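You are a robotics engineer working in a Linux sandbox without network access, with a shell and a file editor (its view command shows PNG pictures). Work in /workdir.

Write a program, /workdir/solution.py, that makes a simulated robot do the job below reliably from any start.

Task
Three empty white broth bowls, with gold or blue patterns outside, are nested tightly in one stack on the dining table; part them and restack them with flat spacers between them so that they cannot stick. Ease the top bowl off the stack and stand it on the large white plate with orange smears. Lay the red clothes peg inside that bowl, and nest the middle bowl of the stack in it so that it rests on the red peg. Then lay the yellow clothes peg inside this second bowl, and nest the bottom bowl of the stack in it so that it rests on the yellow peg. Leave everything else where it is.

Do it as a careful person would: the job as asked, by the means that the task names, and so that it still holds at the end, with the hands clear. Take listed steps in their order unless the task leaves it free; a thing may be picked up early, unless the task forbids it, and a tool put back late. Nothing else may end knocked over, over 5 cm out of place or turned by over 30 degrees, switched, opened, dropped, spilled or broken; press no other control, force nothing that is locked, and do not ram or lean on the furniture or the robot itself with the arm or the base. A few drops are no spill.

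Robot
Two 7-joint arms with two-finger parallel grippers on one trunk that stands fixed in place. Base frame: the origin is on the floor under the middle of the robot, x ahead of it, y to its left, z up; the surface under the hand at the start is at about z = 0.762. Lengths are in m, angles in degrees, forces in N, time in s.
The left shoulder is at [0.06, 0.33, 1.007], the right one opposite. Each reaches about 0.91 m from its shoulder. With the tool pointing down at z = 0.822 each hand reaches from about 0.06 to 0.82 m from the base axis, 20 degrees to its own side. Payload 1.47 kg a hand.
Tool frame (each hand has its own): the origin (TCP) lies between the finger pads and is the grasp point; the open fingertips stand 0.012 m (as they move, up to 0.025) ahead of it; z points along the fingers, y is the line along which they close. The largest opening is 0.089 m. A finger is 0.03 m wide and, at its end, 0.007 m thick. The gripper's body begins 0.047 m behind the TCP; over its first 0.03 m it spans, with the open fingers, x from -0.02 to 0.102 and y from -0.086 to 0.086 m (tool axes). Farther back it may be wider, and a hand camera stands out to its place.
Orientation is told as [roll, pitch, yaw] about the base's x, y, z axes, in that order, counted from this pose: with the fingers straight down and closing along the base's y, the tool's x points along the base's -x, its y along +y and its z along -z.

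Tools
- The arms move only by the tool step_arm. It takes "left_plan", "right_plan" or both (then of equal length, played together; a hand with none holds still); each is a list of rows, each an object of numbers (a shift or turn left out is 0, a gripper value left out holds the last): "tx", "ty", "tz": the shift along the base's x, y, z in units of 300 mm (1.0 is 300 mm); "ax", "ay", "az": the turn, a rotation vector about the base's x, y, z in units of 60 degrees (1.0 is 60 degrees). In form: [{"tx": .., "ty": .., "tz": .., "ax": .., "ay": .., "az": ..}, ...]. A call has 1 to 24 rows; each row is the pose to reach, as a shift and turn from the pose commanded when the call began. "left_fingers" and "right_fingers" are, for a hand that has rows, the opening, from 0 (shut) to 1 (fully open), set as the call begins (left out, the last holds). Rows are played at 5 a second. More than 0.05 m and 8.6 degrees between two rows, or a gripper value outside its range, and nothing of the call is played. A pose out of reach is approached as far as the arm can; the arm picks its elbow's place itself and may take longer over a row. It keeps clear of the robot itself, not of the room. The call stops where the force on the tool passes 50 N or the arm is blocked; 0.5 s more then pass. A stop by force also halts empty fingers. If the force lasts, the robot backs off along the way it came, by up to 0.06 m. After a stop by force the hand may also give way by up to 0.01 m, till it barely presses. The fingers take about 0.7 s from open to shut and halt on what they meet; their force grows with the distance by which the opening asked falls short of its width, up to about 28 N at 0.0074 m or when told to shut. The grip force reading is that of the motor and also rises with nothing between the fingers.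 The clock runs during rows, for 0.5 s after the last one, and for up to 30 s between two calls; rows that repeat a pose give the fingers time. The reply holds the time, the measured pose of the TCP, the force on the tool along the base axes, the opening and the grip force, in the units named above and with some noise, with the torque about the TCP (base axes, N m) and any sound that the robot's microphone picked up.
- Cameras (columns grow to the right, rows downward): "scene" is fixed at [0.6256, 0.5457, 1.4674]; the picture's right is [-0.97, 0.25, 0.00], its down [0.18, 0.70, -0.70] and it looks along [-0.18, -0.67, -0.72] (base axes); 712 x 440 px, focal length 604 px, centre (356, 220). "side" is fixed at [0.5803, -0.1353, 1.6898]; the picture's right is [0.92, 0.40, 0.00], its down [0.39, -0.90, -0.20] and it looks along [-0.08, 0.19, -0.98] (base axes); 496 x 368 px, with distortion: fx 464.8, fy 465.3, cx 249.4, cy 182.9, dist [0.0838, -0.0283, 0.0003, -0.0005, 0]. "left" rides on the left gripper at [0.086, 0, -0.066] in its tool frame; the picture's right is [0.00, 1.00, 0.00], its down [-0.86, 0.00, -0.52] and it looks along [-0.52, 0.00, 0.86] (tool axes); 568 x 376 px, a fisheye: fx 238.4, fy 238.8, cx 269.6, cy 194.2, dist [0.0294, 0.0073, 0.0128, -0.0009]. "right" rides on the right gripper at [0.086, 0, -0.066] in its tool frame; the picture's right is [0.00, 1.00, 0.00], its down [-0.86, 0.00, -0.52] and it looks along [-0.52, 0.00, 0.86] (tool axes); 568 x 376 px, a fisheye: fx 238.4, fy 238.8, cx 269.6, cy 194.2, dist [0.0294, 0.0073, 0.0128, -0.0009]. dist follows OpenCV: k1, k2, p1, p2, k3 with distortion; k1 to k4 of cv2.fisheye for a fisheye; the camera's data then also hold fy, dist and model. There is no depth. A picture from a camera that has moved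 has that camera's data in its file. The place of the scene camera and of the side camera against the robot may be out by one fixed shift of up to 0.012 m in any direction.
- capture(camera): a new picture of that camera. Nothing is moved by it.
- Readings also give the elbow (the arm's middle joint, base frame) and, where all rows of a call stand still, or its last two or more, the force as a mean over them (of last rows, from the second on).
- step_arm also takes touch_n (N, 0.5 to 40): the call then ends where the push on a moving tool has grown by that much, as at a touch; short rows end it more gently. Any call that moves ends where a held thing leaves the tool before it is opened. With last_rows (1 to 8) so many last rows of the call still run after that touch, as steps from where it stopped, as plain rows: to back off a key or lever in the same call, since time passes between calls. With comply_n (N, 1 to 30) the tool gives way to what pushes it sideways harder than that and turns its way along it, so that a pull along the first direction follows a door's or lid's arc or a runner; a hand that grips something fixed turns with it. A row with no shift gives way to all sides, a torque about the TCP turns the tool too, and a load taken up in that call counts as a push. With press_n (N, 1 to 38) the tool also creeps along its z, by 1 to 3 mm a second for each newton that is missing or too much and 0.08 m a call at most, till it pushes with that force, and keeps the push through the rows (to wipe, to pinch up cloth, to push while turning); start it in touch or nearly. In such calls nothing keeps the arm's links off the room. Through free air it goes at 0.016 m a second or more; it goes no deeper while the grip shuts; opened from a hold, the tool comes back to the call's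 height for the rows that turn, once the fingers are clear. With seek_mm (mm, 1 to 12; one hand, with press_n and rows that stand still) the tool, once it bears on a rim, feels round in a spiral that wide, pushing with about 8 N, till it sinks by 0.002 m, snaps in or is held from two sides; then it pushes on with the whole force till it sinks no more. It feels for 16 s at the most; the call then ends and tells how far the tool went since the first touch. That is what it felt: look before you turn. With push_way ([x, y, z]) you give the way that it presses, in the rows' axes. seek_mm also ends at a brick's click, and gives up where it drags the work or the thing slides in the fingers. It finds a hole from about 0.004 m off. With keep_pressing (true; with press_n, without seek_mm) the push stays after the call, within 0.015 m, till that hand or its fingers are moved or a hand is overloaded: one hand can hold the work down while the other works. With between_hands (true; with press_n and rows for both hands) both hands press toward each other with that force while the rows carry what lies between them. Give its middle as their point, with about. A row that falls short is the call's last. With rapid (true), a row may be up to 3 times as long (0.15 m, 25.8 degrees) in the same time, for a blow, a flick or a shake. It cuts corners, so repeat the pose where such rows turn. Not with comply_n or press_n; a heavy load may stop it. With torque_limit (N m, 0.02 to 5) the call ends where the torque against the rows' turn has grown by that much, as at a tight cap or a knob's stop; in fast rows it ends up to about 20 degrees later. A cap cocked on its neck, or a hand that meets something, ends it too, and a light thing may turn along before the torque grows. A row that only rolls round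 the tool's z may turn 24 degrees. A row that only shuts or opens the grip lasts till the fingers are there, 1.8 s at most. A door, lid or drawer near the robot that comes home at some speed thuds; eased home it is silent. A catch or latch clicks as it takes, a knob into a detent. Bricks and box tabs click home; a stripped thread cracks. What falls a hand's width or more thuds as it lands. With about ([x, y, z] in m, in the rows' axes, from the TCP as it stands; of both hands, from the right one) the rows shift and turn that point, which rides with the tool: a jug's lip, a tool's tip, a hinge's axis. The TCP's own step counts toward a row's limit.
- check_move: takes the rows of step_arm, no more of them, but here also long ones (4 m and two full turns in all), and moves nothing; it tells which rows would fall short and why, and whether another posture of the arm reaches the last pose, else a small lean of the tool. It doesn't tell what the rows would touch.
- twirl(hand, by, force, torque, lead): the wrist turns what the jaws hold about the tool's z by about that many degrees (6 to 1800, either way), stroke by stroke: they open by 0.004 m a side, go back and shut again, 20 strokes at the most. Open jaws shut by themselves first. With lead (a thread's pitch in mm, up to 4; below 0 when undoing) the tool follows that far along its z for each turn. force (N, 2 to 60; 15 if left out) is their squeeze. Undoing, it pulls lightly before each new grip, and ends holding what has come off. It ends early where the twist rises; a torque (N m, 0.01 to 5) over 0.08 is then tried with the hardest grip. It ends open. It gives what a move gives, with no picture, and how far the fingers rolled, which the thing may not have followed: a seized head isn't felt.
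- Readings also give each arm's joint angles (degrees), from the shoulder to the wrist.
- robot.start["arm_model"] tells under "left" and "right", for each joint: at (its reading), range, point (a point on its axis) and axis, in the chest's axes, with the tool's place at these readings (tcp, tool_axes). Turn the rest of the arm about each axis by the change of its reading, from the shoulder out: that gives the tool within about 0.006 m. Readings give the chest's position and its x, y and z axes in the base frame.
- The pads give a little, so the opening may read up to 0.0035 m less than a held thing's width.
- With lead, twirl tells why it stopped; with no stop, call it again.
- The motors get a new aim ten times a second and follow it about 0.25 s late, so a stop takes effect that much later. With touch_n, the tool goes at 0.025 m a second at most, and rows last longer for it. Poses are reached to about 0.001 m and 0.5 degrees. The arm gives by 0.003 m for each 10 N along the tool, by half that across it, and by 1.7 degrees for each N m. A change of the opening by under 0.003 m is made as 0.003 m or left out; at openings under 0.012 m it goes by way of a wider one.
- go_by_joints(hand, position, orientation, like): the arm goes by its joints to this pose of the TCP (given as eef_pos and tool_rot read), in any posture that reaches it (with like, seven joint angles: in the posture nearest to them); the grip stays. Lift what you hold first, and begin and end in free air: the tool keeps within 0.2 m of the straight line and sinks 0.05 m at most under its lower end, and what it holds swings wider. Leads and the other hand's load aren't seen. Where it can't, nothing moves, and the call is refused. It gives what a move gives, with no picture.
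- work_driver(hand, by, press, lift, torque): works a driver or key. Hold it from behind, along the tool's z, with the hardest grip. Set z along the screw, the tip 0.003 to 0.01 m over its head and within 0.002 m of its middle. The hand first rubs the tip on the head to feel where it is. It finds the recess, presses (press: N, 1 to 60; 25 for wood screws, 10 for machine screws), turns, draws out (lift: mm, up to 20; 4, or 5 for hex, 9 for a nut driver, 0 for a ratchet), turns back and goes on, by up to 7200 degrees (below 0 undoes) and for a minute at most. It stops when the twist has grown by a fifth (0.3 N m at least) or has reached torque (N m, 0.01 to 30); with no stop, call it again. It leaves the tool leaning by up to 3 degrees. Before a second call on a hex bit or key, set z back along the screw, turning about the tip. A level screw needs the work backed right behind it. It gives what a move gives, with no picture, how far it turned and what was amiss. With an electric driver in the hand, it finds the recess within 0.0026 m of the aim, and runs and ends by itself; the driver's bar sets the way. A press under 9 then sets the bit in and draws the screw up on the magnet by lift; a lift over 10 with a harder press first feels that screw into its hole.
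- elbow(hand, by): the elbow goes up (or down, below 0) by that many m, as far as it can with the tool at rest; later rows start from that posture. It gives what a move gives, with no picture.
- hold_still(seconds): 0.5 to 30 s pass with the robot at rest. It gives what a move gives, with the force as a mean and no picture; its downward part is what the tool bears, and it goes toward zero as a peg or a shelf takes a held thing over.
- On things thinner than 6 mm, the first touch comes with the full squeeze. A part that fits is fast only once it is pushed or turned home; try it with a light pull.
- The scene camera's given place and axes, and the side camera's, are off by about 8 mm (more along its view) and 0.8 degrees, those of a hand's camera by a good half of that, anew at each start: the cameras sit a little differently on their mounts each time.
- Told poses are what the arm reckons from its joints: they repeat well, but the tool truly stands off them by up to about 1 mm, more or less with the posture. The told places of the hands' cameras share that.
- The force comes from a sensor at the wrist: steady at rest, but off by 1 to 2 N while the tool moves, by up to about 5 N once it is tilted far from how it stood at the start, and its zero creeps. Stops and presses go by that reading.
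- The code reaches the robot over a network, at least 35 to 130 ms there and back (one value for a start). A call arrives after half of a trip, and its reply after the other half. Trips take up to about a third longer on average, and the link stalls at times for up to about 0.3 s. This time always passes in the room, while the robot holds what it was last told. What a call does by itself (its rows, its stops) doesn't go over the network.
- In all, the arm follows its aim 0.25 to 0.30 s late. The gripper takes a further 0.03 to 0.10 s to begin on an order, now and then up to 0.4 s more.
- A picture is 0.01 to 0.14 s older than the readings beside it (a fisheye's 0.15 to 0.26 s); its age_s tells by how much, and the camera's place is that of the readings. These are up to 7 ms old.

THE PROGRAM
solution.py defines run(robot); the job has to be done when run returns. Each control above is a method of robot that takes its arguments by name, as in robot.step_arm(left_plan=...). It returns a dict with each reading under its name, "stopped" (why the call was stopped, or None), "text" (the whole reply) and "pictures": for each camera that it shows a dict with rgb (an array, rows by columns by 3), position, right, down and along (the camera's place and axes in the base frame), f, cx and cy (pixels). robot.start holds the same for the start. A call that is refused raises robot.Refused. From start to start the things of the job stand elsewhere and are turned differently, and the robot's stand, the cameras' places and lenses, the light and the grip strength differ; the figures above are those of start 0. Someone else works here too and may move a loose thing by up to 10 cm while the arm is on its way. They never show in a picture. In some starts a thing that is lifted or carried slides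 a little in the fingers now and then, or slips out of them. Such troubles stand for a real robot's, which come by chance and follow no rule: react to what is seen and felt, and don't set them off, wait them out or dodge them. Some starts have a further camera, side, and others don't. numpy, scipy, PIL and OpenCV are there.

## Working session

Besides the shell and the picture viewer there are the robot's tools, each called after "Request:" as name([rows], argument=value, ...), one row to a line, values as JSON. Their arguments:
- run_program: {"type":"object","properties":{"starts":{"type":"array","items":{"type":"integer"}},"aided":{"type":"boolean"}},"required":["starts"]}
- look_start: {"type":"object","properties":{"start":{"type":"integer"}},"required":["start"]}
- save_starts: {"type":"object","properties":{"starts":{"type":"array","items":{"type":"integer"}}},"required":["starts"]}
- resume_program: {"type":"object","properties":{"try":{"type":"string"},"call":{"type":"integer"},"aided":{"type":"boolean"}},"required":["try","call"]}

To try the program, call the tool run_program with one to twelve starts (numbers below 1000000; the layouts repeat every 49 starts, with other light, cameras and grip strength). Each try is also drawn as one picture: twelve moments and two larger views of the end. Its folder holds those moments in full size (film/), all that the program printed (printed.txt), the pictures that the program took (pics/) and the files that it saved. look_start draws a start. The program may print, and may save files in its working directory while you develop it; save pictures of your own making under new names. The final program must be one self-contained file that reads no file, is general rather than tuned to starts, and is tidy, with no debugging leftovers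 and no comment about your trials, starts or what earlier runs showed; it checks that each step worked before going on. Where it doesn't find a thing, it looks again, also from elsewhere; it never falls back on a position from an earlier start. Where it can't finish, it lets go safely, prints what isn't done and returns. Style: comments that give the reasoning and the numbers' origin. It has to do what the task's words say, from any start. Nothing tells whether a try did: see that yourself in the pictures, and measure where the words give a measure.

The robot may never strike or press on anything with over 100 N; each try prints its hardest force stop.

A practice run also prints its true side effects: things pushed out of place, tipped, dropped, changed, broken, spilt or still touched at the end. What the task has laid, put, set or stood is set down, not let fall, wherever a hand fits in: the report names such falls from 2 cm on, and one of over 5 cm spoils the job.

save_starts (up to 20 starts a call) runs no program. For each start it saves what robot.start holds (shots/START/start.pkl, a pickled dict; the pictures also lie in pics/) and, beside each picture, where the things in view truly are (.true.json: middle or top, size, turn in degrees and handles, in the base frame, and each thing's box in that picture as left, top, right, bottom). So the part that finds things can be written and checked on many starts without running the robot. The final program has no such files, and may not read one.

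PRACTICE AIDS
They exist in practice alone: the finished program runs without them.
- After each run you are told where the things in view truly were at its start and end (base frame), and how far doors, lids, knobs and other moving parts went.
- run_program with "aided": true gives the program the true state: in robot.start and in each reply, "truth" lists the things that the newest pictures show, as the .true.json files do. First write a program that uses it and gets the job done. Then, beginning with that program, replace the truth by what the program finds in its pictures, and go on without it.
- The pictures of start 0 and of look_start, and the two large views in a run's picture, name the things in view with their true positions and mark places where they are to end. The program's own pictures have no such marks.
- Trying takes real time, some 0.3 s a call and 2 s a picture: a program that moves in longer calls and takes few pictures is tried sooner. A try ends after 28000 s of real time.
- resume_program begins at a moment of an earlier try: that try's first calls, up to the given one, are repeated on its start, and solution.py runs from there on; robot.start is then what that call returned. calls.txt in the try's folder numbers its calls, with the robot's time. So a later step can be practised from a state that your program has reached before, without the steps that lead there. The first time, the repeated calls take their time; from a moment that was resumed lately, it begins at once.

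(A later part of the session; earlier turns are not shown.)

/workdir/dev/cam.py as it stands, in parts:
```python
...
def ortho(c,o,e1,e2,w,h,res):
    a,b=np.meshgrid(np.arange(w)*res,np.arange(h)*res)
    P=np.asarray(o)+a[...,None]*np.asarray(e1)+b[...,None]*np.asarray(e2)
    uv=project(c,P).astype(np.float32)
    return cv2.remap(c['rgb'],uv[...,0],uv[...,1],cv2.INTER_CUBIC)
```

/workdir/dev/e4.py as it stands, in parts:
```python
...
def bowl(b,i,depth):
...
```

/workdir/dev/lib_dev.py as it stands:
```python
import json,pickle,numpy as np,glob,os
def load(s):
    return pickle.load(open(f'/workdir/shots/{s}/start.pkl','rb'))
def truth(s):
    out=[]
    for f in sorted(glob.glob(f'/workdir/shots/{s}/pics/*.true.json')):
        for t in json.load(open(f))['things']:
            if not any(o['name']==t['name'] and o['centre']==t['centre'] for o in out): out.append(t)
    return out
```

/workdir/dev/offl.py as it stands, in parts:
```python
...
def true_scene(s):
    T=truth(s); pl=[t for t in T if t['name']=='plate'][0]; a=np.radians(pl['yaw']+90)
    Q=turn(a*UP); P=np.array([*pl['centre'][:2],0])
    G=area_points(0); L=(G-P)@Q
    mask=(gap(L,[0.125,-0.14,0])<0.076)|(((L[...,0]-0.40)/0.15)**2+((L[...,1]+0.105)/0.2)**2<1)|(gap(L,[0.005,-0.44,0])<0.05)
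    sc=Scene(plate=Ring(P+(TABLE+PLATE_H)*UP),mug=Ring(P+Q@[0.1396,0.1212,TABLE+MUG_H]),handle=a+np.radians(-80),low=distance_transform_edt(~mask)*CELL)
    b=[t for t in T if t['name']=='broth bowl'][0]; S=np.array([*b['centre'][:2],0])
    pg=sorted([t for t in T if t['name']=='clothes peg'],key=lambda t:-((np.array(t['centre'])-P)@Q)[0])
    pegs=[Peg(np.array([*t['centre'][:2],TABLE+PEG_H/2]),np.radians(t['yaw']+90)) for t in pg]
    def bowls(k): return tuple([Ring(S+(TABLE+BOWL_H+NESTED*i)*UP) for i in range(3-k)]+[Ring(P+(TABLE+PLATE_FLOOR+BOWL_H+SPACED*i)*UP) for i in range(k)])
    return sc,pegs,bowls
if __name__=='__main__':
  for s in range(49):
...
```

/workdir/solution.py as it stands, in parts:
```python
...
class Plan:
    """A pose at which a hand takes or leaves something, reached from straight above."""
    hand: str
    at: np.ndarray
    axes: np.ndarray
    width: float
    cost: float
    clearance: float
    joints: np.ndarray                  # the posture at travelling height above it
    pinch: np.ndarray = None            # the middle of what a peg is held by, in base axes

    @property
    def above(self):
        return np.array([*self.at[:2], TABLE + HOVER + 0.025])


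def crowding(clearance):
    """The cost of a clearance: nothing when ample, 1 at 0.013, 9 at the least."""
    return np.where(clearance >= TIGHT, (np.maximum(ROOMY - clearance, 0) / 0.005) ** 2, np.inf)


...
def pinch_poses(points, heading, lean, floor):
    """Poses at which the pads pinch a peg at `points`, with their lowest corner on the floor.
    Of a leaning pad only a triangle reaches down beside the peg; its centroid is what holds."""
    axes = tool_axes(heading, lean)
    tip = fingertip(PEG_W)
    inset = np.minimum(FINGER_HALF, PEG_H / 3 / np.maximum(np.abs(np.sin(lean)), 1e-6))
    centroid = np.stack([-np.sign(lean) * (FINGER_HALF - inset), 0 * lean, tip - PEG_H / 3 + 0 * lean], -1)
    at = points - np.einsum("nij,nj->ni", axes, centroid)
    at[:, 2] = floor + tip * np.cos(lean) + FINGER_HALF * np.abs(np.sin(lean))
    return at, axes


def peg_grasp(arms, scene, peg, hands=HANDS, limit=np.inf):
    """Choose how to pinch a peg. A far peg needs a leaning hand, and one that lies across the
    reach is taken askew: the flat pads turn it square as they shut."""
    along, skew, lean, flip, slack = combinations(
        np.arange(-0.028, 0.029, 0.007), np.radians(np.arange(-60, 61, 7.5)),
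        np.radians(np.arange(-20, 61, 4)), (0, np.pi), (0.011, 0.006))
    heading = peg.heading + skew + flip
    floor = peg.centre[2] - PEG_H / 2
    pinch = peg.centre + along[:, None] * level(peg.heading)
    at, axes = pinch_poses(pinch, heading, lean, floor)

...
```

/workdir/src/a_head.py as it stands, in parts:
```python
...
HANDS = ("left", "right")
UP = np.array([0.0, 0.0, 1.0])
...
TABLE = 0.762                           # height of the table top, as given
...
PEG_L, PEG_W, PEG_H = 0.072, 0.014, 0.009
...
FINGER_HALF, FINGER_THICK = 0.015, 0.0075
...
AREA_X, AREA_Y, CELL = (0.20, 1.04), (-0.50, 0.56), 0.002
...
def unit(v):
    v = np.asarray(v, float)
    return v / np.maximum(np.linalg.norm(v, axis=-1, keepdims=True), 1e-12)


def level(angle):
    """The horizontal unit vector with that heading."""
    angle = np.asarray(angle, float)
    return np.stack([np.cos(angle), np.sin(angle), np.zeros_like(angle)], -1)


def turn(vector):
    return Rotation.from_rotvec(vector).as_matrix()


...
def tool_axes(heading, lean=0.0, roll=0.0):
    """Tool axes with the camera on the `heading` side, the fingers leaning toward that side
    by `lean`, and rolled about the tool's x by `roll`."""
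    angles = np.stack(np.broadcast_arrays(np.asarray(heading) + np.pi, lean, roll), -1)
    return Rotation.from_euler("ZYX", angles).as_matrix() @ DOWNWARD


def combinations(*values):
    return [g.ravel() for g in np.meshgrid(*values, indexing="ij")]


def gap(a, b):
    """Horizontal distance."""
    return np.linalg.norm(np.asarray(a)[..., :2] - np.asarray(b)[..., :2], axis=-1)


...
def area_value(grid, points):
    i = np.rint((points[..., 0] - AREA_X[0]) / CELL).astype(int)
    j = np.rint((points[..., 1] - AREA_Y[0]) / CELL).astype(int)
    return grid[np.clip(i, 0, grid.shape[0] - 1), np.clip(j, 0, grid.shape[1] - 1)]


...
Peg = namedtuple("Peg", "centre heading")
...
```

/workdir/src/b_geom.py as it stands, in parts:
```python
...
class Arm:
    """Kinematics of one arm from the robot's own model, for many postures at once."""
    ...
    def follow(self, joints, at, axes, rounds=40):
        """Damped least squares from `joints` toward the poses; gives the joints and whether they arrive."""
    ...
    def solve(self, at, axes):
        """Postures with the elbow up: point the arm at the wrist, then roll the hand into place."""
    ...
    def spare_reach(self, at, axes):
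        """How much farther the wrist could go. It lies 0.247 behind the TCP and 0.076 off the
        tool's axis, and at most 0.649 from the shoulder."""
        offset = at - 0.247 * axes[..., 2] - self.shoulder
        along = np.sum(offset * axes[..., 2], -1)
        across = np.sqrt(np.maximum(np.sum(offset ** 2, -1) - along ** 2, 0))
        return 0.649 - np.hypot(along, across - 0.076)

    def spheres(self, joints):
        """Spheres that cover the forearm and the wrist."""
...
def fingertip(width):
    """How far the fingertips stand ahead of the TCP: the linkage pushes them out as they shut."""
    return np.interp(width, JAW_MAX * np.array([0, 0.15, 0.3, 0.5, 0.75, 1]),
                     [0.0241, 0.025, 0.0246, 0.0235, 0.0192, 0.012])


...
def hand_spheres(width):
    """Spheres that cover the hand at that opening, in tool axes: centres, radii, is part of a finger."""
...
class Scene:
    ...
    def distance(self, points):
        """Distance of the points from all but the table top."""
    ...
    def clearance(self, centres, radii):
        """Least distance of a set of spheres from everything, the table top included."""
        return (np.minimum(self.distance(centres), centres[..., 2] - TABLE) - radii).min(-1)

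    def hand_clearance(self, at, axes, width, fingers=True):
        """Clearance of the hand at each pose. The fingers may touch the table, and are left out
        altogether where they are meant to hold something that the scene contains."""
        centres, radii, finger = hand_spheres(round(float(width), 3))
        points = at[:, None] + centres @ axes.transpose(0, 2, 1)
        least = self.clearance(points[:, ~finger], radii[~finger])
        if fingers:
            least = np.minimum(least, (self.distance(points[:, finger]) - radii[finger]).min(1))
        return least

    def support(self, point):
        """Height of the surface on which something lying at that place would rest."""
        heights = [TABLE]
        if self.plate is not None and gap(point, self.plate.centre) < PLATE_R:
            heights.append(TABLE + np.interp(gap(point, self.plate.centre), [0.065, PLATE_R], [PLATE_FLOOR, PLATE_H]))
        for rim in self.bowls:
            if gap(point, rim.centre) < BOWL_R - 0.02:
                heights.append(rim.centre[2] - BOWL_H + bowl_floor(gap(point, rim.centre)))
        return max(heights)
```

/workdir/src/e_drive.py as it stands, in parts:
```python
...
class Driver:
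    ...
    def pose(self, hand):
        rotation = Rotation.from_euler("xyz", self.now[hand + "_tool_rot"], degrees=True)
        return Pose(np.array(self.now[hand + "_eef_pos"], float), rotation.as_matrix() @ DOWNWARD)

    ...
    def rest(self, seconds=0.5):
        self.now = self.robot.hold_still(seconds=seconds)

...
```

Request:
run_program(starts=[5,10,20,39], aided=true)

```text
start 5: the program ran to its end; ended at 28 s after 11 calls; force stops 0; side effects: pink mug was pushed out of place; picture: runs/009_start5/film.png
truly, at the start (base frame, m): broth bowl middle [0.59, -0.12, 0.821], turned -90.0 degrees; plate middle [0.61, 0.105, 0.771], turned -90.0 degrees; clothes peg middle [0.857, 0.218, 0.766], turned -13.0 degrees; broth bowl middle [0.59, -0.12, 0.81], turned -90.0 degrees; clothes peg middle [0.472, 0.043, 0.766], turned 16.0 degrees; broth bowl middle [0.59, -0.12, 0.798], turned -90.0 degrees; remote power button middle [0.586, -0.28, 0.781], slid to -0.0 (shut 0.0, open 0.002); remote channel button middle [0.605, -0.316, 0.781], slid to -0.0 (shut 0.0, open 0.002); remote control middle [0.615, -0.335, 0.77], turned 28.0 degrees; remote number one button middle [0.62, -0.348, 0.781], slid to -0.0 (shut 0.0, open 0.002); saucer middle [0.735, -0.035, 0.771], turned -90.0 degrees; mug middle [0.753, 0.207, 0.815], turned -80.0 degrees; teaspoon middle [0.78, -0.119, 0.765], turned -20.0 degrees
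truly, at the end (base frame, m): broth bowl middle [0.59, -0.12, 0.821], turned -90.0 degrees; plate middle [0.61, 0.105, 0.771], turned -90.0 degrees; clothes peg middle [0.838, 0.143, 0.766], turned -13.0 degrees; broth bowl middle [0.59, -0.12, 0.81], turned -90.0 degrees; clothes peg middle [0.472, 0.043, 0.766], turned 16.0 degrees; broth bowl middle [0.59, -0.12, 0.798], turned -90.0 degrees; mug middle [0.723, 0.16, 0.815], turned -98.0 degrees; baursak middle [0.982, 0.038, 0.781], turned -154.0 degrees; tea bowl middle [1.02, 0.27, 0.789], turned -90.0 degrees; baursak middle [0.948, -0.006, 0.782], turned -103.0 degrees; baursak middle [1.038, 0.038, 0.78], turned 154.0 degrees; saucer middle [0.735, -0.035, 0.771], turned -90.0 degrees; remote power button middle [0.586, -0.28, 0.781], slid to -0.0 (shut 0.0, open 0.002); remote channel button middle [0.605, -0.316, 0.781], slid to -0.0 (shut 0.0, open 0.002); remote number one button middle [0.62, -0.348, 0.781], slid to -0.0 (shut 0.0, open 0.002); baursak middle [1.01, -0.02, 0.78], turned -70.0 degrees
truly, parts that move: remote power button slides from 0 (shut) to 2 (open) mm: -0 at the start, -0 to -0 on the way, -0 at the end; remote channel button slides from 0 (shut) to 2 (open) mm: -0 at the start, -0 to -0 on the way, -0 at the end; remote number one button slides from 0 (shut) to 2 (open) mm: -0 at the start, -0 to -0 on the way, -0 at the end

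start 10: the program ran to its end; ended at 30 s after 11 calls; force stops 0; side effects: pink mug was pushed out of place; picture: runs/009_start10/film.png
truly, at the start (base frame, m): broth bowl middle [0.59, -0.07, 0.821], turned -90.0 degrees; plate middle [0.61, 0.155, 0.771], turned -90.0 degrees; clothes peg middle [0.874, 0.262, 0.766], turned -155.0 degrees; broth bowl middle [0.59, -0.07, 0.81], turned -90.0 degrees; clothes peg middle [0.48, 0.06, 0.766], turned -90.0 degrees; broth bowl middle [0.59, -0.07, 0.798], turned -90.0 degrees; mug middle [0.753, 0.257, 0.815], turned -80.0 degrees; remote power button middle [0.586, -0.23, 0.781], slid to -0.0 (shut 0.0, open 0.002); remote channel button middle [0.605, -0.266, 0.781], slid to -0.0 (shut 0.0, open 0.002); remote number one button middle [0.62, -0.298, 0.781], slid to -0.0 (shut 0.0, open 0.002); remote control middle [0.615, -0.285, 0.77], turned 28.0 degrees; remote number two button middle [0.63, -0.317, 0.781], slid to -0.0 (shut 0.0, open 0.002); remote number three button middle [0.639, -0.336, 0.781], slid to -0.0 (shut 0.0, open 0.002); saucer middle [0.735, 0.015, 0.771], turned -90.0 degrees
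truly, at the end (base frame, m): broth bowl middle [0.59, -0.07, 0.821], turned -90.0 degrees; plate middle [0.61, 0.155, 0.771], turned -90.0 degrees; clothes peg middle [0.854, 0.185, 0.766], turned -155.0 degrees; broth bowl middle [0.59, -0.07, 0.81], turned -90.0 degrees; clothes peg middle [0.48, 0.06, 0.766], turned -90.0 degrees; broth bowl middle [0.59, -0.07, 0.798], turned -90.0 degrees; mug middle [0.721, 0.209, 0.815], turned -102.0 degrees; baursak middle [0.982, 0.087, 0.781], turned -154.0 degrees; tea bowl middle [1.02, 0.32, 0.789], turned -90.0 degrees; baursak middle [0.948, 0.044, 0.782], turned -103.0 degrees; baursak middle [1.038, 0.087, 0.78], turned 154.0 degrees; saucer middle [0.735, 0.015, 0.771], turned -90.0 degrees; baursak middle [1.01, 0.03, 0.78], turned -70.0 degrees; platter middle [1.01, 0.03, 0.777], turned -90.0 degrees; baursak middle [0.96, -0.01, 0.78], turned -51.0 degrees; remote number one button middle [0.62, -0.298, 0.781], slid to -0.0 (shut 0.0, open 0.002)
truly, parts that move: remote power button slides from 0 (shut) to 2 (open) mm: -0 at the start, -0 to -0 on the way, -0 at the end; remote channel button slides from 0 (shut) to 2 (open) mm: -0 at the start, -0 to -0 on the way, -0 at the end; remote number one button slides from 0 (shut) to 2 (open) mm: -0 at the start, -0 to -0 on the way, -0 at the end; remote number two button slides from 0 (shut) to 2 (open) mm: -0 at the start, -0 to -0 on the way, -0 at the end; remote number three button slides from 0 (shut) to 2 (open) mm: -0 at the start, -0 to -0 on the way, -0 at the end

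start 20: the program ran to its end; ended at 28 s after 11 calls; force stops 0; side effects: none; picture: runs/009_start20/film.png
truly, at the start (base frame, m): broth bowl middle [0.59, -0.12, 0.821], turned -90.0 degrees; plate middle [0.61, 0.105, 0.771], turned -90.0 degrees; clothes peg middle [0.859, 0.177, 0.766], turned 66.0 degrees; broth bowl middle [0.59, -0.12, 0.81], turned -90.0 degrees; clothes peg middle [0.484, 0.021, 0.766], turned -175.0 degrees; broth bowl middle [0.59, -0.12, 0.798], turned -90.0 degrees; mug middle [0.753, 0.207, 0.815], turned -80.0 degrees; remote channel button middle [0.605, -0.316, 0.781], slid to -0.0 (shut 0.0, open 0.002); remote control middle [0.615, -0.335, 0.77], turned 28.0 degrees
truly, at the end (base frame, m): broth bowl middle [0.59, -0.12, 0.821], turned -90.0 degrees; plate middle [0.61, 0.105, 0.771], turned -90.0 degrees; clothes peg middle [0.844, 0.135, 0.766], turned 66.0 degrees; broth bowl middle [0.59, -0.12, 0.81], turned -90.0 degrees; clothes peg middle [0.484, 0.021, 0.766], turned -175.0 degrees; broth bowl middle [0.59, -0.12, 0.798], turned -90.0 degrees; mug middle [0.753, 0.207, 0.815], turned -80.0 degrees; baursak middle [0.982, 0.037, 0.781], turned -154.0 degrees; baursak middle [0.948, -0.006, 0.782], turned -103.0 degrees; baursak middle [1.038, 0.037, 0.78], turned 154.0 degrees; baursak middle [0.96, -0.06, 0.78], turned -51.0 degrees; baursak middle [1.01, -0.02, 0.78], turned -70.0 degrees; saucer middle [0.735, -0.035, 0.771], turned -90.0 degrees; platter middle [1.01, -0.02, 0.777], turned -90.0 degrees; tea bowl middle [1.02, 0.27, 0.789], turned -90.0 degrees; remote power button middle [0.586, -0.28, 0.781], slid to -0.0 (shut 0.0, open 0.002)
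truly, parts that move: remote channel button slides from 0 (shut) to 2 (open) mm: -0 at the start, -0 to -0 on the way, -0 at the end; remote number one button slides from 0 (shut) to 2 (open) mm: -0 at the start, -0 to -0 on the way, -0 at the end; remote number two button slides from 0 (shut) to 2 (open) mm: -0 at the start, -0 to -0 on the way, -0 at the end; remote number three button slides from 0 (shut) to 2 (open) mm: -0 at the start, -0 to -0 on the way, -0 at the end; remote power button slides from 0 (shut) to 2 (open) mm: -0 at the start, -0 to -0 on the way, -0 at the end

start 39: the program ran to its end; ended at 29 s after 11 calls; force stops 0; side effects: pink mug was pushed out of place; picture: runs/009_start39/film.png
truly, at the start (base frame, m): broth bowl middle [0.59, -0.07, 0.821], turned -90.0 degrees; plate middle [0.61, 0.155, 0.771], turned -90.0 degrees; clothes peg middle [0.858, 0.249, 0.766], turned 37.0 degrees; broth bowl middle [0.59, -0.07, 0.81], turned -90.0 degrees; clothes peg middle [0.48, 0.06, 0.766], turned -90.0 degrees; broth bowl middle [0.59, -0.07, 0.798], turned -90.0 degrees; remote power button middle [0.586, -0.23, 0.781], slid to -0.0 (shut 0.0, open 0.002); remote channel button middle [0.605, -0.266, 0.781], slid to -0.0 (shut 0.0, open 0.002); remote number one button middle [0.62, -0.298, 0.781], slid to -0.0 (shut 0.0, open 0.002); remote control middle [0.615, -0.285, 0.77], turned 28.0 degrees; remote number two button middle [0.63, -0.317, 0.781], slid to -0.0 (shut 0.0, open 0.002); remote number three button middle [0.639, -0.336, 0.781], slid to -0.0 (shut 0.0, open 0.002); teaspoon middle [0.78, -0.069, 0.765], turned -20.0 degrees; saucer middle [0.735, 0.015, 0.771], turned -90.0 degrees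; mug middle [0.753, 0.257, 0.815], turned -80.0 degrees
truly, at the end (base frame, m): broth bowl middle [0.59, -0.07, 0.821], turned -90.0 degrees; plate middle [0.609, 0.154, 0.771], turned -90.0 degrees; clothes peg middle [0.839, 0.173, 0.766], turned 37.0 degrees; broth bowl middle [0.59, -0.07, 0.81], turned -90.0 degrees; clothes peg middle [0.48, 0.06, 0.766], turned -90.0 degrees; broth bowl middle [0.59, -0.07, 0.798], turned -90.0 degrees; mug middle [0.736, 0.192, 0.815], turned -75.0 degrees; baursak middle [0.982, 0.087, 0.781], turned -154.0 degrees; baursak middle [0.948, 0.044, 0.782], turned -103.0 degrees; tea bowl middle [1.02, 0.32, 0.789], turned -90.0 degrees; saucer middle [0.735, 0.015, 0.771], turned -90.0 degrees; baursak middle [1.038, 0.087, 0.78], turned 154.0 degrees; baursak middle [1.01, 0.03, 0.78], turned -70.0 degrees; baursak middle [0.96, -0.01, 0.78], turned -51.0 degrees; platter middle [1.01, 0.03, 0.777], turned -90.0 degrees; remote number one button middle [0.62, -0.298, 0.781], slid to -0.0 (shut 0.0, open 0.002)
truly, parts that move: remote power button slides from 0 (shut) to 2 (open) mm: -0 at the start, -0 to -0 on the way, -0 at the end; remote channel button slides from 0 (shut) to 2 (open) mm: -0 at the start, -0 to -0 on the way, -0 at the end; remote number one button slides from 0 (shut) to 2 (open) mm: -0 at the start, -0 to -0 on the way, -0 at the end; remote number two button slides from 0 (shut) to 2 (open) mm: -0 at the start, -0 to -0 on the way, -0 at the end; remote number three button slides from 0 (shut) to 2 (open) mm: -0 at the start, -0 to -0 on the way, -0 at the end
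```

```bash
cd /workdir; for s in 5 20 39; do sed -E 's/B\[[^ ]* //g; s/L\[[^ ]* //' runs/009_start$s/log.txt; done
```

```text
home     4 r p=[450,-360,1030] F=[0.2,0.1,0.0] w=0.0888 q=[-2,-17,-2,124,0,73,-4]   | P[857,218,766]h77t0 P[472,43,766]h106t0 M[753,207,815]y-80
[ -4. -17.  -0. 124.  -0.  73.  -4.]
home     7 l p=[450,360,1030] F=[0.1,0.0,0.1] w=0.0888 q=[-3,-17,-1,124,0,73,-4]   | P[857,218,766]h77t0 P[472,43,766]h106t0 M[753,207,815]y-80
[ -4. -17.  -0. 124.   0.  73.  -4.]
plan 0.022 [-55.  48. -60.] 2.6845135965895657 0.02067231246972269 [-10.  63.  22.  33.  24.  60.  -7.]
above    12 l p=[864,252,997] F=[0.1,-0.3,-0.1] w=0.0888 q=[-9,64,19,32,27,61,-8]   | P[857,218,766]h77t0 P[472,43,766]h106t0 M[753,207,815]y-80
down     17 l p=[865,252,810] F=[0.0,-0.3,0.0] w=0.0 q=[-11,73,22,46,31,44,-23]   | P[857,218,766]h77t0 P[472,43,766]h106t0 M[753,207,815]y-80
touch    20 l p=[865,252,796] F=[0.2,-0.3,1.2] w=0.0 q=[-11,74,22,45,31,43,-24] stopped in row 9 (left hand): the force on the tool changed by as much as was asked; the c  | P[857,218,766]h77t0 P[472,43,766]h106t0 M[753,207,815]y-80
drag     22 l p=[860,233,796] F=[0.7,0.6,2.6] w=0.0 q=[-11,72,23,50,32,39,-24]   | P[853,199,766]h77t0 P[472,43,766]h106t0 M[753,207,815]y-80
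drag     23 l p=[855,214,796] F=[1.2,1.1,3.3] w=0.0 q=[-10,70,24,54,33,37,-24]   | P[848,181,766]h77t0 P[472,43,766]h106t0 M[745,190,815]y-84
drag     25 l p=[850,194,796] F=[1.1,1.1,3.2] w=0.0 q=[-9,69,24,56,33,34,-24]   | P[843,161,766]h77t0 P[472,43,766]h106t0 M[734,173,815]y-90
drag     26 l p=[845,175,795] F=[1.1,1.1,3.3] w=0.0 q=[-8,68,24,59,34,32,-24]   | P[839,143,766]h77t0 P[472,43,766]h106t0 M[723,159,815]y-98
up       28 l p=[844,174,944] F=[0.2,-0.5,0.0] w=0.0 q=[-7,54,21,59,31,42,-12]   | P[838,143,766]h77t0 P[472,43,766]h106t0 M[723,160,815]y-98
home     4 r p=[450,-360,1030] F=[0.3,0.6,0.2] w=0.0889 q=[-4,-17,0,124,0,73,-4]   | P[859,177,766]h156t0 P[484,21,766]h95t0 M[753,207,815]y-80
[ -4. -17.  -0. 124.   0.  73.  -4.]
home     7 l p=[450,361,1030] F=[0.4,-0.3,0.3] w=0.0889 q=[-4,-17,-1,124,0,73,-4]   | P[859,177,766]h156t0 P[484,21,766]h95t0 M[753,207,815]y-80
[ -4. -17.  -0. 124.   0.  73.  -4.]
plan -0.022 [35. 56. 45.] 12.273883416838949 0.004000187152896269 [ 29.  68. -28.  30. -26.  55.  25.]
above    12 l p=[873,157,997] F=[0.2,-0.1,0.1] w=0.0889 q=[28,70,-27,26,-26,57,24]   | P[859,177,766]h156t0 P[484,21,766]h95t0 M[753,207,815]y-80
down     17 l p=[872,158,809] F=[0.1,0.1,0.3] w=0.0 q=[30,81,-31,36,-30,42,41]   | P[859,177,766]h156t0 P[484,21,766]h95t0 M[753,207,815]y-80
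touch    20 l p=[874,157,796] F=[-0.3,-0.1,0.5] w=0.0 q=[28,84,-31,32,-30,43,41] stopped in row 8 (left hand): the force on the tool changed by as much as was asked; the c  | P[859,176,766]h156t0 P[484,21,766]h95t0 M[753,207,815]y-80
drag     21 l p=[869,137,796] F=[-0.1,0.0,3.7] w=0.0 q=[28,88,-31,23,-28,48,39]   | P[854,157,766]h156t0 P[484,21,766]h95t0 M[753,207,815]y-80
drag     23 l p=[865,129,796] F=[-0.6,0.4,2.3] w=0.0 q=[29,88,-31,23,-27,49,39]  ['left hand out of reach,approached as far as the arm can: row 3 (row 3: the arm is stretched; short by 0.003 m and 0.0 degrees)'] | P[850,149,766]h156t0 P[484,21,766]h95t0 M[753,207,815]y-80
drag     24 l p=[862,122,796] F=[0.2,0.7,2.8] w=0.0 q=[30,88,-31,23,-27,49,39]  ['left hand out of reach,approached as far as the arm can: row 3 (row 3: the arm is stretched; short by 0.004 m and 0.0 degrees)'] | P[847,142,766]h156t0 P[484,21,766]h95t0 M[753,207,815]y-80
drag     25 l p=[858,115,796] F=[-0.2,0.2,2.7] w=0.0 q=[30,88,-32,22,-27,50,40]  ['left hand out of reach,approached as far as the arm can: row 2 (row 2: the arm is stretched; short by 0.002 m and 0.0 degrees)'] | P[844,135,766]h156t0 P[484,21,766]h95t0 M[753,207,815]y-80
up       28 l p=[858,116,944] F=[0.1,-0.3,0.3] w=0.0 q=[32,70,-24,34,-32,54,33]   | P[844,135,766]h156t0 P[484,21,766]h95t0 M[753,207,815]y-80
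home     4 r p=[450,-360,1030] F=[-0.3,0.1,-0.8] w=0.0888 q=[-5,-17,0,124,0,73,-4]   | P[858,249,766]h127t0 P[480,60,766]h0t0 M[753,257,815]y-80
[ -4. -17.  -0. 124.  -0.  73.  -4.]
home     7 l p=[450,360,1030] F=[0.2,0.1,0.0] w=0.0888 q=[-2,-17,-2,124,-1,73,-4]   | P[858,249,766]h127t0 P[480,60,766]h0t0 M[753,257,815]y-80
[ -4. -17.  -0. 124.   0.  73.  -4.]
plan 0.022 [-60.  60. -75.] 7.557077965948456 0.008042343825020348 [-22.  58.  29.  49.  37.  57. -11.]
above    13 l p=[848,286,997] F=[-0.5,0.4,-0.1] w=0.0888 q=[-21,59,28,48,38,58,-11]   | P[858,249,766]h127t0 P[480,60,766]h0t0 M[753,257,815]y-80
down     18 l p=[847,286,805] F=[0.0,-0.2,-0.1] w=0.0 q=[-21,74,30,50,40,48,-27]   | P[858,249,766]h127t0 P[480,60,766]h0t0 M[753,257,815]y-80
touch    20 l p=[849,286,790] F=[0.4,0.5,1.2] w=0.0 q=[-20,77,30,48,40,48,-27]   | P[858,249,766]h127t0 P[480,60,766]h0t0 M[753,257,815]y-80
drag     22 l p=[843,269,790] F=[0.6,2.0,3.2] w=0.0 q=[-21,74,31,53,41,45,-29]   | P[854,232,766]h127t0 P[480,60,766]h0t0 M[751,247,815]y-78
drag     23 l p=[839,248,790] F=[-0.1,1.9,3.7] w=0.0 q=[-20,73,32,57,42,42,-30]   | P[849,212,766]h127t0 P[480,60,766]h0t0 M[746,228,815]y-77
drag     25 l p=[834,229,790] F=[0.3,2.2,3.5] w=0.0 q=[-20,71,33,60,44,39,-30]   | P[845,193,766]h127t0 P[480,60,766]h0t0 M[740,209,815]y-75
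drag     27 l p=[829,209,790] F=[0.5,2.0,2.8] w=0.0 q=[-19,70,34,63,44,37,-31]   | P[840,173,766]h126t0 P[480,60,766]h0t0 M[735,191,815]y-75
up       29 l p=[828,208,939] F=[-0.2,0.1,-0.1] w=0.0 q=[-20,54,32,68,43,42,-19]   | P[839,173,766]h127t0 P[480,60,766]h0t0 M[736,192,815]y-75
```

```bash
cd /workdir; python - <<'E'
s=open('src/b_geom.py').read()
old=s[s.index("    def hand_clearance"):s.index("    def support")]
new='''    def hand_clearance(self, at, axes, width, floor=TABLE):
        """Clearance of the hand at each pose. The fingertips may touch the floor that they work on."""
        centres, radii, finger = hand_spheres(round(float(width), 3))
        points = at[:, None] + centres @ axes.transpose(0, 2, 1)
        tips = points[:, finger]
        if floor > TABLE + 0.002:
            tips[..., 2] = np.maximum(tips[..., 2], floor + 0.025)
        return np.minimum(self.clearance(points[:, ~finger], radii[~finger]),
                          (self.distance(tips) - radii[finger]).min(1))

'''
open('src/b_geom.py','w').write(s.replace(old,new))
E
cat > src/d_plan.py <<'E'


# ---------------------------------------------------------------- choosing grasps

ROOMY, TIGHT = 0.018, 0.003             # clearance that is ample, and the least that is accepted
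HOVER = TABLE + 0.235                   # a TCP this high clears everything, also on go_by_joints' dip
OWN_SIDE = 0.27                         # an arm may cross the middle by this much; the other waits beyond
RISES = (0.012, 0.025, 0.04, 0.06, 0.085)


@dataclass
class Plan:
    """A pose at which a hand takes or leaves something, reached from straight above."""
    hand: str
    at: np.ndarray
    axes: np.ndarray
    width: float
    cost: float
    clearance: float
    joints: np.ndarray                  # the posture at the hovering height above it
    point: np.ndarray = None            # where the fingers meet a peg, in the base frame


def hovering(at):
    return at * [1, 1, 0] + HOVER * UP


def crowding(clearance):
    """The cost of a clearance: nothing when ample, 1 at 0.013, 9 at the least."""
    return np.where(clearance >= TIGHT, (np.maximum(ROOMY - clearance, 0) / 0.005) ** 2, np.inf)


class Planner:
    """Rates candidate poses of the hands in a scene. A cost of 1 stands for a mild drawback."""

    def __init__(self, arms, scene):
        self.arms, self.scene = arms, scene

    def rate(self, hand, at, axes, widths, floor=TABLE, slide=np.zeros(3), budget=np.inf):
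        """The cost of crowding and of reach for coming down to each pose, sliding on by `slide`
        and going up again; also the clearance and the posture above. What exceeds the budget is dropped."""
        arm, count = self.arms[hand], len(at)
        budget, widths = np.broadcast_to(budget, count), np.broadcast_to(widths, count)
        places = np.linspace(0, 1, 1 + int(np.ceil(np.linalg.norm(slide) / 0.015)))[:, None] * slide
        ends = places[[0, -1]] if len(places) > 1 else places
        reach = np.min([arm.spare_reach(at + end, axes) for end in ends], 0)
        cost = np.where(reach > 0.003, (np.maximum(0.02 - reach, 0) / 0.015) ** 2, np.inf)
        clear, postures = np.full(count, np.inf), np.zeros((count, 7))
        live = np.flatnonzero(cost < budget)
        for offset in [*places, *(end + rise * UP for rise in RISES for end in ends)]:
            for width in np.unique(widths[live]):
                part = live[widths[live] == width]
                clear[part] = np.minimum(
                    clear[part], self.scene.hand_clearance(at[part] + offset, axes[part], width, floor))
            live = live[cost[live] + crowding(clear[live]) < budget[live]]
        total = np.full(count, np.inf)
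        if len(live):
            at, axes = at[live], axes[live]
            joints, reached = arm.solve(at, axes)
            spare, side = np.full(len(live), np.pi), np.sign(arm.shoulder[1])
            for place in [*(at + end for end in ends[::-1]), hovering(at)]:
                joints, there = arm.follow(joints, place, axes)
                centres, radii = arm.spheres(joints)
                reached &= there & (side * centres[..., 1] - radii > -OWN_SIDE).all(1)
                clear[live] = np.minimum(clear[live], self.scene.clearance(centres, radii))
                spare = np.minimum(spare, np.minimum(joints - arm.low, arm.high - joints).min(1))
            reached &= side * at[:, 1] - 0.08 > -OWN_SIDE
            strain = (np.maximum(np.radians(40) - spare, 0) / np.radians(25)) ** 2
            total[live] = np.where(reached, cost[live] + crowding(clear[live]) + strain, np.inf)
            postures[live] = joints
        return total, clear, postures

    def cheapest(self, hands, at, axes, widths, cost, limit=np.inf, **way):
        """The index and the Plan of the candidate with the least cost under the limit, or None.
        Candidates are rated in the order of their own cost, till that alone rules out the rest."""
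        best, widths = None, np.broadcast_to(widths, len(at))
        for hand in hands:
            order = np.argsort(cost, kind="stable")
            order = order[(cost[order] < limit) & (self.arms[hand].spare_reach(at[order], axes[order]) > 0)]
            for first in range(0, len(order), 120):
                batch = order[first:first + 120]
                if cost[batch[0]] >= limit:
                    break
                extra, clear, joints = self.rate(hand, at[batch], axes[batch], widths[batch],
                                                 budget=limit - cost[batch], **way)
                k = np.argmin(cost[batch] + extra)
                i = batch[k]
                if cost[i] + extra[k] < limit:
                    limit = cost[i] + extra[k]
                    best = i, Plan(hand, at[i], axes[i], widths[i], limit, clear[k], joints[k])
        return best

    def peg_grasp(self, peg, hands=HANDS, limit=np.inf, rough=False):
        """Choose how to pinch a peg. A far peg needs a leaning hand, and one that lies across the
        reach is taken askew: the flat pads turn it square as they shut."""
        every = 2 if rough else 1
        along, skew, lean, flip, slack = combinations(
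            np.arange(-0.028, 0.029, 0.007)[::every], np.radians(np.arange(-45, 46, 7.5))[::every],
            np.radians(np.arange(-16, 57, 4))[::every], (0, np.pi), (0.011, 0.006)[::every])
        floor = peg.centre[2] - PEG_H / 2
        points = peg.centre + along[:, None] * level(peg.heading)
        at, axes = pinch_poses(points, peg.heading + skew + flip, lean, floor)

        # The opening has to let the part of the pad that reaches down pass the peg on both sides.
        slope = np.maximum(np.abs(np.tan(lean)), 1e-6)
        pad = np.minimum(2 * FINGER_HALF / np.cos(lean), PEG_H * (slope + 1 / slope))
        widths = pad * np.abs(np.tan(skew)) + (PEG_W + 2 * slack) / np.cos(skew)
        widths = 0.004 * np.ceil(widths / 0.004 - 0.1)

        # A lean beyond about 30 degrees, or less with the peg held at its near end, won't go into a bowl.
        fits = np.degrees(np.abs(lean)) <= 30 + 500 * along * np.cos(flip) * np.sign(lean)
        cost = ((lean / np.radians(35)) ** 2 + (skew / np.radians(30)) ** 2 + (along / 0.018) ** 2
                + 1.5 * (slack < 0.01) + 2.0 * ~fits)

        # Turning square, the peg's ends must not be forced against anything.
        if floor < TABLE + 0.002:
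            for share, end in zip(*combinations((0.5, 1), (-PEG_L / 2, PEG_L / 2))):
                ends = points + (end - along)[:, None] * level(peg.heading + share * skew)
                cost[(skew != 0) & (self.scene.distance(ends) < PEG_W / 2)] += 4

        found = self.cheapest(hands, at, axes, widths, cost, limit, floor=floor)
        if found:
            i = found[0]; found[1].dbg = (along[i], np.degrees(skew[i]), np.degrees(lean[i]), flip[i], slack[i], fits[i])
        return found and replace_(found[1], point=points[found[0]])

    def peg_drag(self, peg, limit=np.inf):
        """Choose how to slide a peg under a fingertip to where it can be pinched: a Plan and the slide.
        Shut fingers need far less room than a pinch, and may be rolled any way."""
        along, heading, lean, spin = combinations(
            (-0.026, -0.013, 0, 0.013, 0.026), np.radians(np.arange(-180, 180, 6)),
            np.radians(np.arange(0, 65, 4)), np.radians(np.arange(-120, 121, 15)))
        axes = tool_axes(heading, lean) @ turn(np.outer(spin, UP))
        points = peg.centre + PEG_H / 2 * UP + along[:, None] * level(peg.heading)
        at = points - lowest_tip(axes)
        cost = 1 + 0.5 * (lean / np.radians(35)) ** 2 + 0.5 * (along / 0.026) ** 2

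        usable = {}
        for hand in HANDS:
            ahead = level(heading) @ unit((peg.centre - self.arms[hand].shoulder) * [1, 1, 0])
            near = np.flatnonzero((ahead > 0) & (self.arms[hand].spare_reach(at, axes) > 0.003))
            near = near[np.argsort(cost[near], kind="stable")]
            usable[hand] = np.zeros(0, int)
            for part in np.array_split(near, 1 + len(near) // 500):
                if len(usable[hand]) < 1500:
                    free = self.scene.hand_clearance(at[part], axes[part], 0) > TIGHT
                    usable[hand] = np.r_[usable[hand], part[free]]

        best, line = None, np.linspace(-0.5, 0.5, 7)[:, None] * PEG_L * level(peg.heading)
        start = self.scene.distance(peg.centre + line).min()
        open_ways = list(np.radians(np.arange(0, 360, 22.5)))
        for length in np.arange(0.02, 0.125, 0.02):
            for way in list(open_ways):
                slide = length * level(way)
                swept = peg.centre + np.linspace(0.3, 1, 8)[:, None, None] * slide + line
                drag = None
                if (self.scene.distance(swept).min() > min(start, 0.015)
                        and area_value(self.scene.bare, swept[-1]).min() > 0.012):
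                    for hand, part in usable.items():
                        found = self.cheapest([hand], at[part], axes[part], 0.0, cost[part] + 10 * length,
                                              drag.cost if drag else limit, slide=slide)
                        drag = replace(found[1], point=points[part[found[0]]]) if found else drag
                if drag is None:
                    open_ways.remove(way)
                    continue
                grasp = self.peg_grasp(Peg(peg.centre + slide, peg.heading), limit=limit - drag.cost, rough=True)
                if grasp:
                    limit = drag.cost + grasp.cost
                    best = replace(drag, cost=limit), slide, grasp
        return best


def replace_(p,**k):
    q=replace(p,**k); q.dbg=p.dbg; return q


def lowest_tip(axes):
    """From the TCP to the lowest point of the shut fingertips: a corner, or the middle of a level edge."""
    corners = np.array([[x, y, fingertip(0)] for x in (-FINGER_HALF, FINGER_HALF)
                        for y in (-FINGER_THICK, FINGER_THICK)]) @ np.swapaxes(axes, -1, -2)
    weights = np.exp((corners[..., 2].min(-1, keepdims=True) - corners[..., 2]) / 0.0007)
    return np.sum(corners * weights[..., None], -2) / weights.sum(-1)[..., None]


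def pinch_poses(points, heading, lean, floor):
    """Poses at which the pads pinch a peg at `points`, with their lowest corner on the floor.
    Of a leaning pad only a triangle reaches down beside the peg; its centroid is what holds."""
    axes = tool_axes(heading, lean)
    tip = fingertip(PEG_W)
    inset = np.minimum(FINGER_HALF, PEG_H / 3 / np.maximum(np.abs(np.sin(lean)), 1e-6))
    centroid = np.stack([-np.sign(lean) * (FINGER_HALF - inset), 0 * lean, tip - PEG_H / 3 + 0 * lean], -1)
    at = points - np.einsum("nij,nj->ni", axes, centroid)
    at[:, 2] = floor + tip * np.cos(lean) + FINGER_HALF * np.abs(np.sin(lean))
    return at, axes
E
cat > /tmp/v.py <<'E'
import sys; sys.path.insert(0,'dev')
from lib_dev import *; from cam import *
ims=[]
for s in (0,5,17,22):
    st=load(s); T=truth(s); P=[t for t in T if t['name']=='plate'][0]['centre']
    for cam in ('side','left'):
        im=ortho(st['pictures'][cam],[P[0]+0.5,P[1]+0.4,0.762],[0,-1,0],[-1,0,0],420,380,0.002); ims.append(im)
cv2.imwrite('/tmp/a.png',np.vstack([np.hstack(ims[0::2]),np.hstack(ims[1::2])])[...,::-1])
E
python /tmp/v.py
```

```text
(no output)
```

View /tmp/a.png

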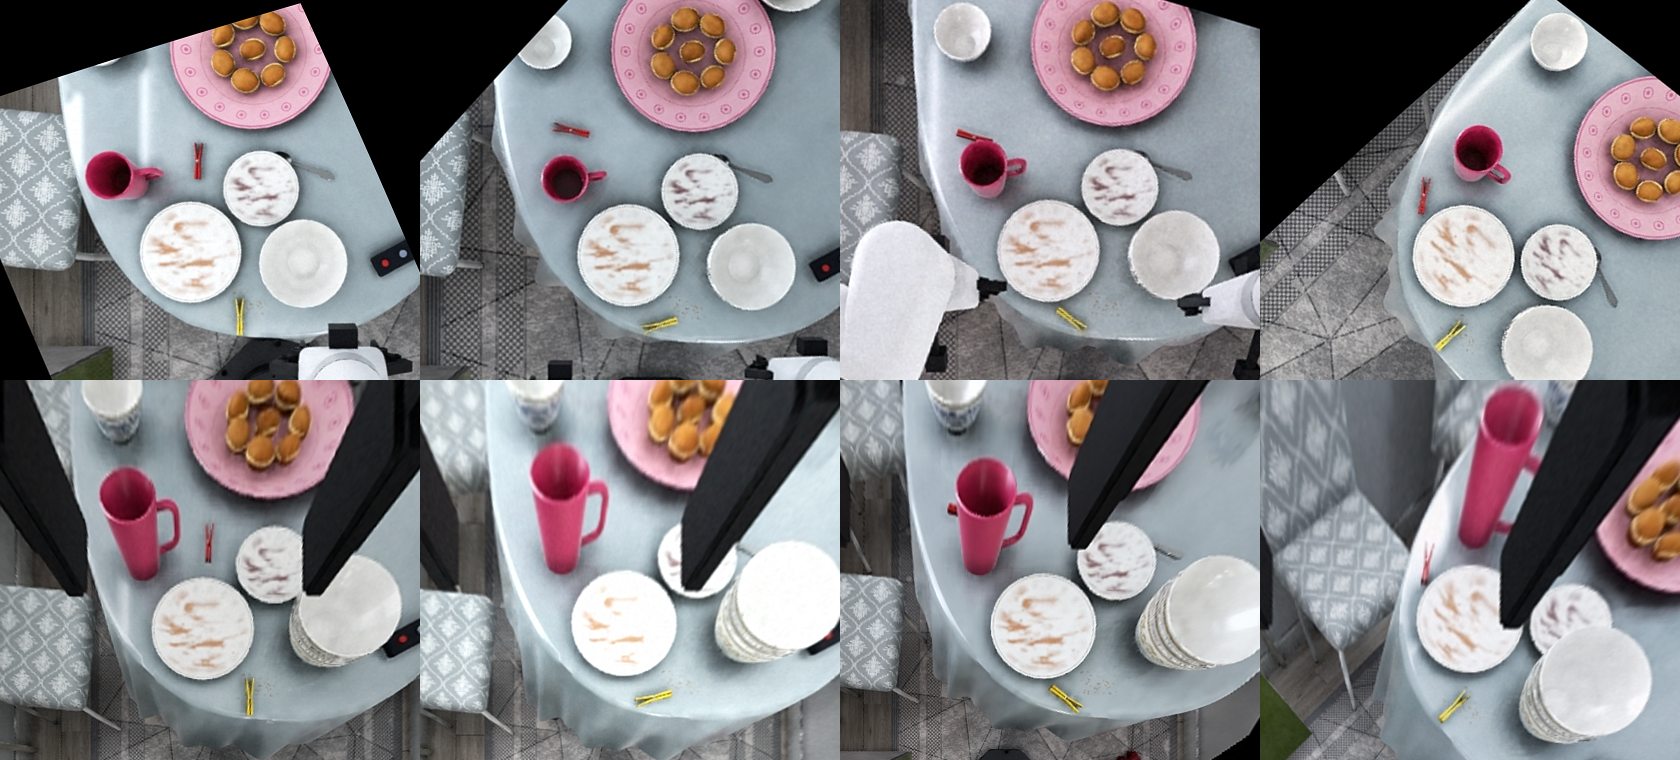

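```bash
cd /workdir; python - <<'E'
s=open('dev/offl.py').read()
s=s[:s.index("if __name__")]
s=s.replace("(((L[...,0]-0.40)/0.15)**2+((L[...,1]+0.105)/0.2)**2<1)","(gap(L,[0.40,-0.125,0])<0.16)")
s=s.replace("    def bowls(k)","""    m=mask|(gap(G,P)<0.1)|(gap(G,S)<0.08)|(gap(G,sc.mug.centre)<0.045)
    for g in pegs: m|=gap(G,g.centre)<0.036
    hull=np.zeros(m.shape,np.uint8); cv2.fillConvexPoly(hull,cv2.convexHull(cv2.findNonZero(m.astype(np.uint8))),1)
    sc.bare=distance_transform_edt(hull)*CELL
    def bowls(k)""")
s+='''
def fmt(p): return 'none'.ljust(36) if p is None else f'{p.hand[0]} c{p.cost:4.1f} cl{p.clearance*1000:3.0f} u{p.dbg[0]*1000*np.cos(p.dbg[3]):3.0f} sk{p.dbg[1]:3.0f} l{p.dbg[2]:3.0f} w{p.width*1000:2.0f} {"" if p.dbg[5] else "S":1s}'
if __name__=='__main__':
  for s in (map(int,sys.argv[1:]) if sys.argv[1:] else range(49)):
    st=load(s); arms={h:Arm(st,h) for h in HANDS}; sc,pegs,bowls=true_scene(s)
    pl=Planner(arms,replace(sc,bowls=bowls(1))); peg=pegs[0]
    t=time.time(); p=pl.peg_grasp(peg); line=f'{s:2d} {fmt(p)} {time.time()-t:3.1f}s'
    if p is None or p.cost>5:
        t=time.time(); r=pl.peg_drag(peg,p.cost if p else np.inf)
        line+=' | '+('no drag' if r is None else f'drag c{r[0].cost:.1f} cl{r[0].clearance*1000:.0f} lean{np.degrees(np.arccos(-r[0].axes[2,2])):.0f} {r[1][:2]} -> {fmt(r[2])}')+f' {time.time()-t:.1f}s'
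    print(line,flush=True)
'''
open('dev/offl.py','w').write(s)
E
(python dev/offl.py $(seq 0 2 48) > /tmp/o1 & python dev/offl.py $(seq 1 2 47) > /tmp/o2; wait); sort -n /tmp/o1 /tmp/o2
```

```text
 0 l c 2.8 cl 14 u -0 sk 38 l 28 w64   1.0s
 1 l c 7.4 cl 16 u-21 sk 38 l 52 w60 S 0.2s | no drag 9.2s
 2 l c 1.0 cl 18 u  7 sk 15 l 28 w44   0.2s
 3 l c 1.0 cl 16 u 14 sk -7 l  8 w40   0.4s
 4 none                                 0.1s | drag c28.5 cl3 lean48 [-0.014 -0.014] -> l c15.9 cl  5 u-28 sk-30 l 56 w56 S 1.5s
 5 none                                 0.1s | no drag 4.5s
 6 l c 3.2 cl 10 u -7 sk  0 l 16 w36   0.2s
 7 l c 2.8 cl 15 u 21 sk 30 l-12 w60   1.3s
 8 l c 3.0 cl 16 u -7 sk  7 l 28 w40 S 0.5s
 9 l c 5.6 cl 15 u  7 sk 38 l 44 w60 S 0.9s | drag c3.5 cl18 lean28 [ 0.015 -0.037] -> l c 1.7 cl 17 u 14 sk-15 l 32 w44   18.8s
10 none                                 0.2s | no drag 4.0s
11 l c 9.1 cl  5 u 21 sk 15 l 24 w44   1.1s | drag c8.4 cl15 lean36 [ 0.014 -0.014] -> l c 5.6 cl  7 u  0 sk 15 l 24 w44   26.6s
12 r c 7.5 cl 14 u-14 sk-45 l 48 w72 S 1.0s | drag c6.5 cl18 lean28 [ 0.037 -0.015] -> l c 4.7 cl 10 u 14 sk 30 l 32 w56   14.9s
13 l c 3.5 cl 11 u  7 sk  0 l  8 w28   0.9s
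14 l c 9.5 cl 10 u 28 sk-30 l 44 w44   0.6s | no drag 9.2s
15 l c 2.4 cl 15 u  0 sk-38 l 20 w68   0.5s
16 none                                 0.1s | drag c27.1 cl5 lean64 [-0.   -0.06] -> l c15.2 cl  4 u-28 sk-30 l 48 w52 S 7.2s
17 l c 5.4 cl 16 u-14 sk 30 l 44 w52 S 1.2s | no drag 7.8s
18 l c 1.7 cl 16 u 14 sk -7 l 32 w40   0.3s
19 none                                 0.1s | drag c21.3 cl14 lean64 [ 0.023 -0.055] -> l c16.4 cl  5 u-28 sk-45 l 56 w72 S 8.2s
20 none                                 0.5s | no drag 2.8s
21 l c 6.2 cl 11 u 28 sk  0 l 24 w28   0.9s | drag c3.6 cl18 lean24 [0.04 0.  ] -> l c 1.9 cl 15 u 14 sk  0 l 32 w36   11.5s
22 l c12.3 cl 12 u 28 sk-45 l 56 w56 S 0.6s | no drag 1.5s
23 l c 7.1 cl 11 u  0 sk -7 l 56 w40 S 0.1s | no drag 3.4s
24 l c 5.8 cl 16 u -7 sk 38 l 48 w60 S 0.2s | no drag 5.6s
25 none                                 0.5s | drag c20.4 cl7 lean60 [-0.015 -0.037] -> l c11.4 cl  8 u 28 sk 30 l 48 w52 S 3.3s
26 l c17.5 cl  4 u-28 sk-30 l 56 w44 S 0.9s | drag c8.9 cl10 lean36 [ 0.037 -0.015] -> l c 3.7 cl 10 u  0 sk 15 l 24 w44   22.0s
27 none                                 0.0s | no drag 1.5s
28 l c 1.7 cl 17 u  0 sk 30 l 28 w56   0.2s
29 l c 7.5 cl 15 u-28 sk  0 l 56 w36 S 0.3s | no drag 8.5s
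30 none                                 0.2s | drag c9.0 cl12 lean36 [-0.031 -0.074] -> r c 5.0 cl 17 u -0 sk-30 l 48 w52 S 12.0s
31 l c 4.3 cl 14 u 28 sk-15 l 28 w44   0.9s
32 none                                 0.3s | no drag 4.2s
33 l c 4.9 cl 13 u-28 sk -7 l 12 w32   1.2s
34 l c 2.2 cl 13 u -0 sk-30 l 20 w60   0.2s
35 l c12.6 cl 11 u-28 sk 38 l 56 w48 S 0.3s | no drag 6.2s
36 l c 0.5 cl 17 u  0 sk -7 l 20 w40   0.2s
37 r c 5.1 cl 17 u-21 sk -7 l 44 w40 S 3.2s | drag c2.5 cl18 lean8 [-0.031 -0.074] -> l c 0.7 cl 23 u 14 sk  0 l  8 w36   34.4s
38 none                                 0.3s | drag c19.0 cl5 lean48 [-0.   -0.04] -> l c 8.3 cl 10 u -0 sk  0 l 56 w36 S 3.2s
39 none                                 0.3s | drag c15.6 cl5 lean52 [-0.046 -0.111] -> l c 4.1 cl 11 u 14 sk 30 l 24 w56   4.8s
40 l c 5.1 cl 15 u  0 sk-15 l 52 w44 S 0.1s | no drag 4.9s
41 l c 0.2 cl 18 u -0 sk  7 l-12 w40   0.1s
42 l c 3.2 cl 10 u -7 sk  0 l 16 w36   0.2s
43 none                                 0.2s | no drag 2.2s
44 l c 6.0 cl 13 u -7 sk-30 l 44 w52 S 0.2s | no drag 17.4s
45 l c 1.3 cl 15 u 14 sk -7 l 20 w40   0.2s
46 none                                 0.1s | no drag 3.2s
47 l c 0.0 cl 33 u -0 sk  0 l  0 w36   0.2s
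48 l c 4.6 cl 10 u-21 sk 22 l  8 w52   0.7s
```

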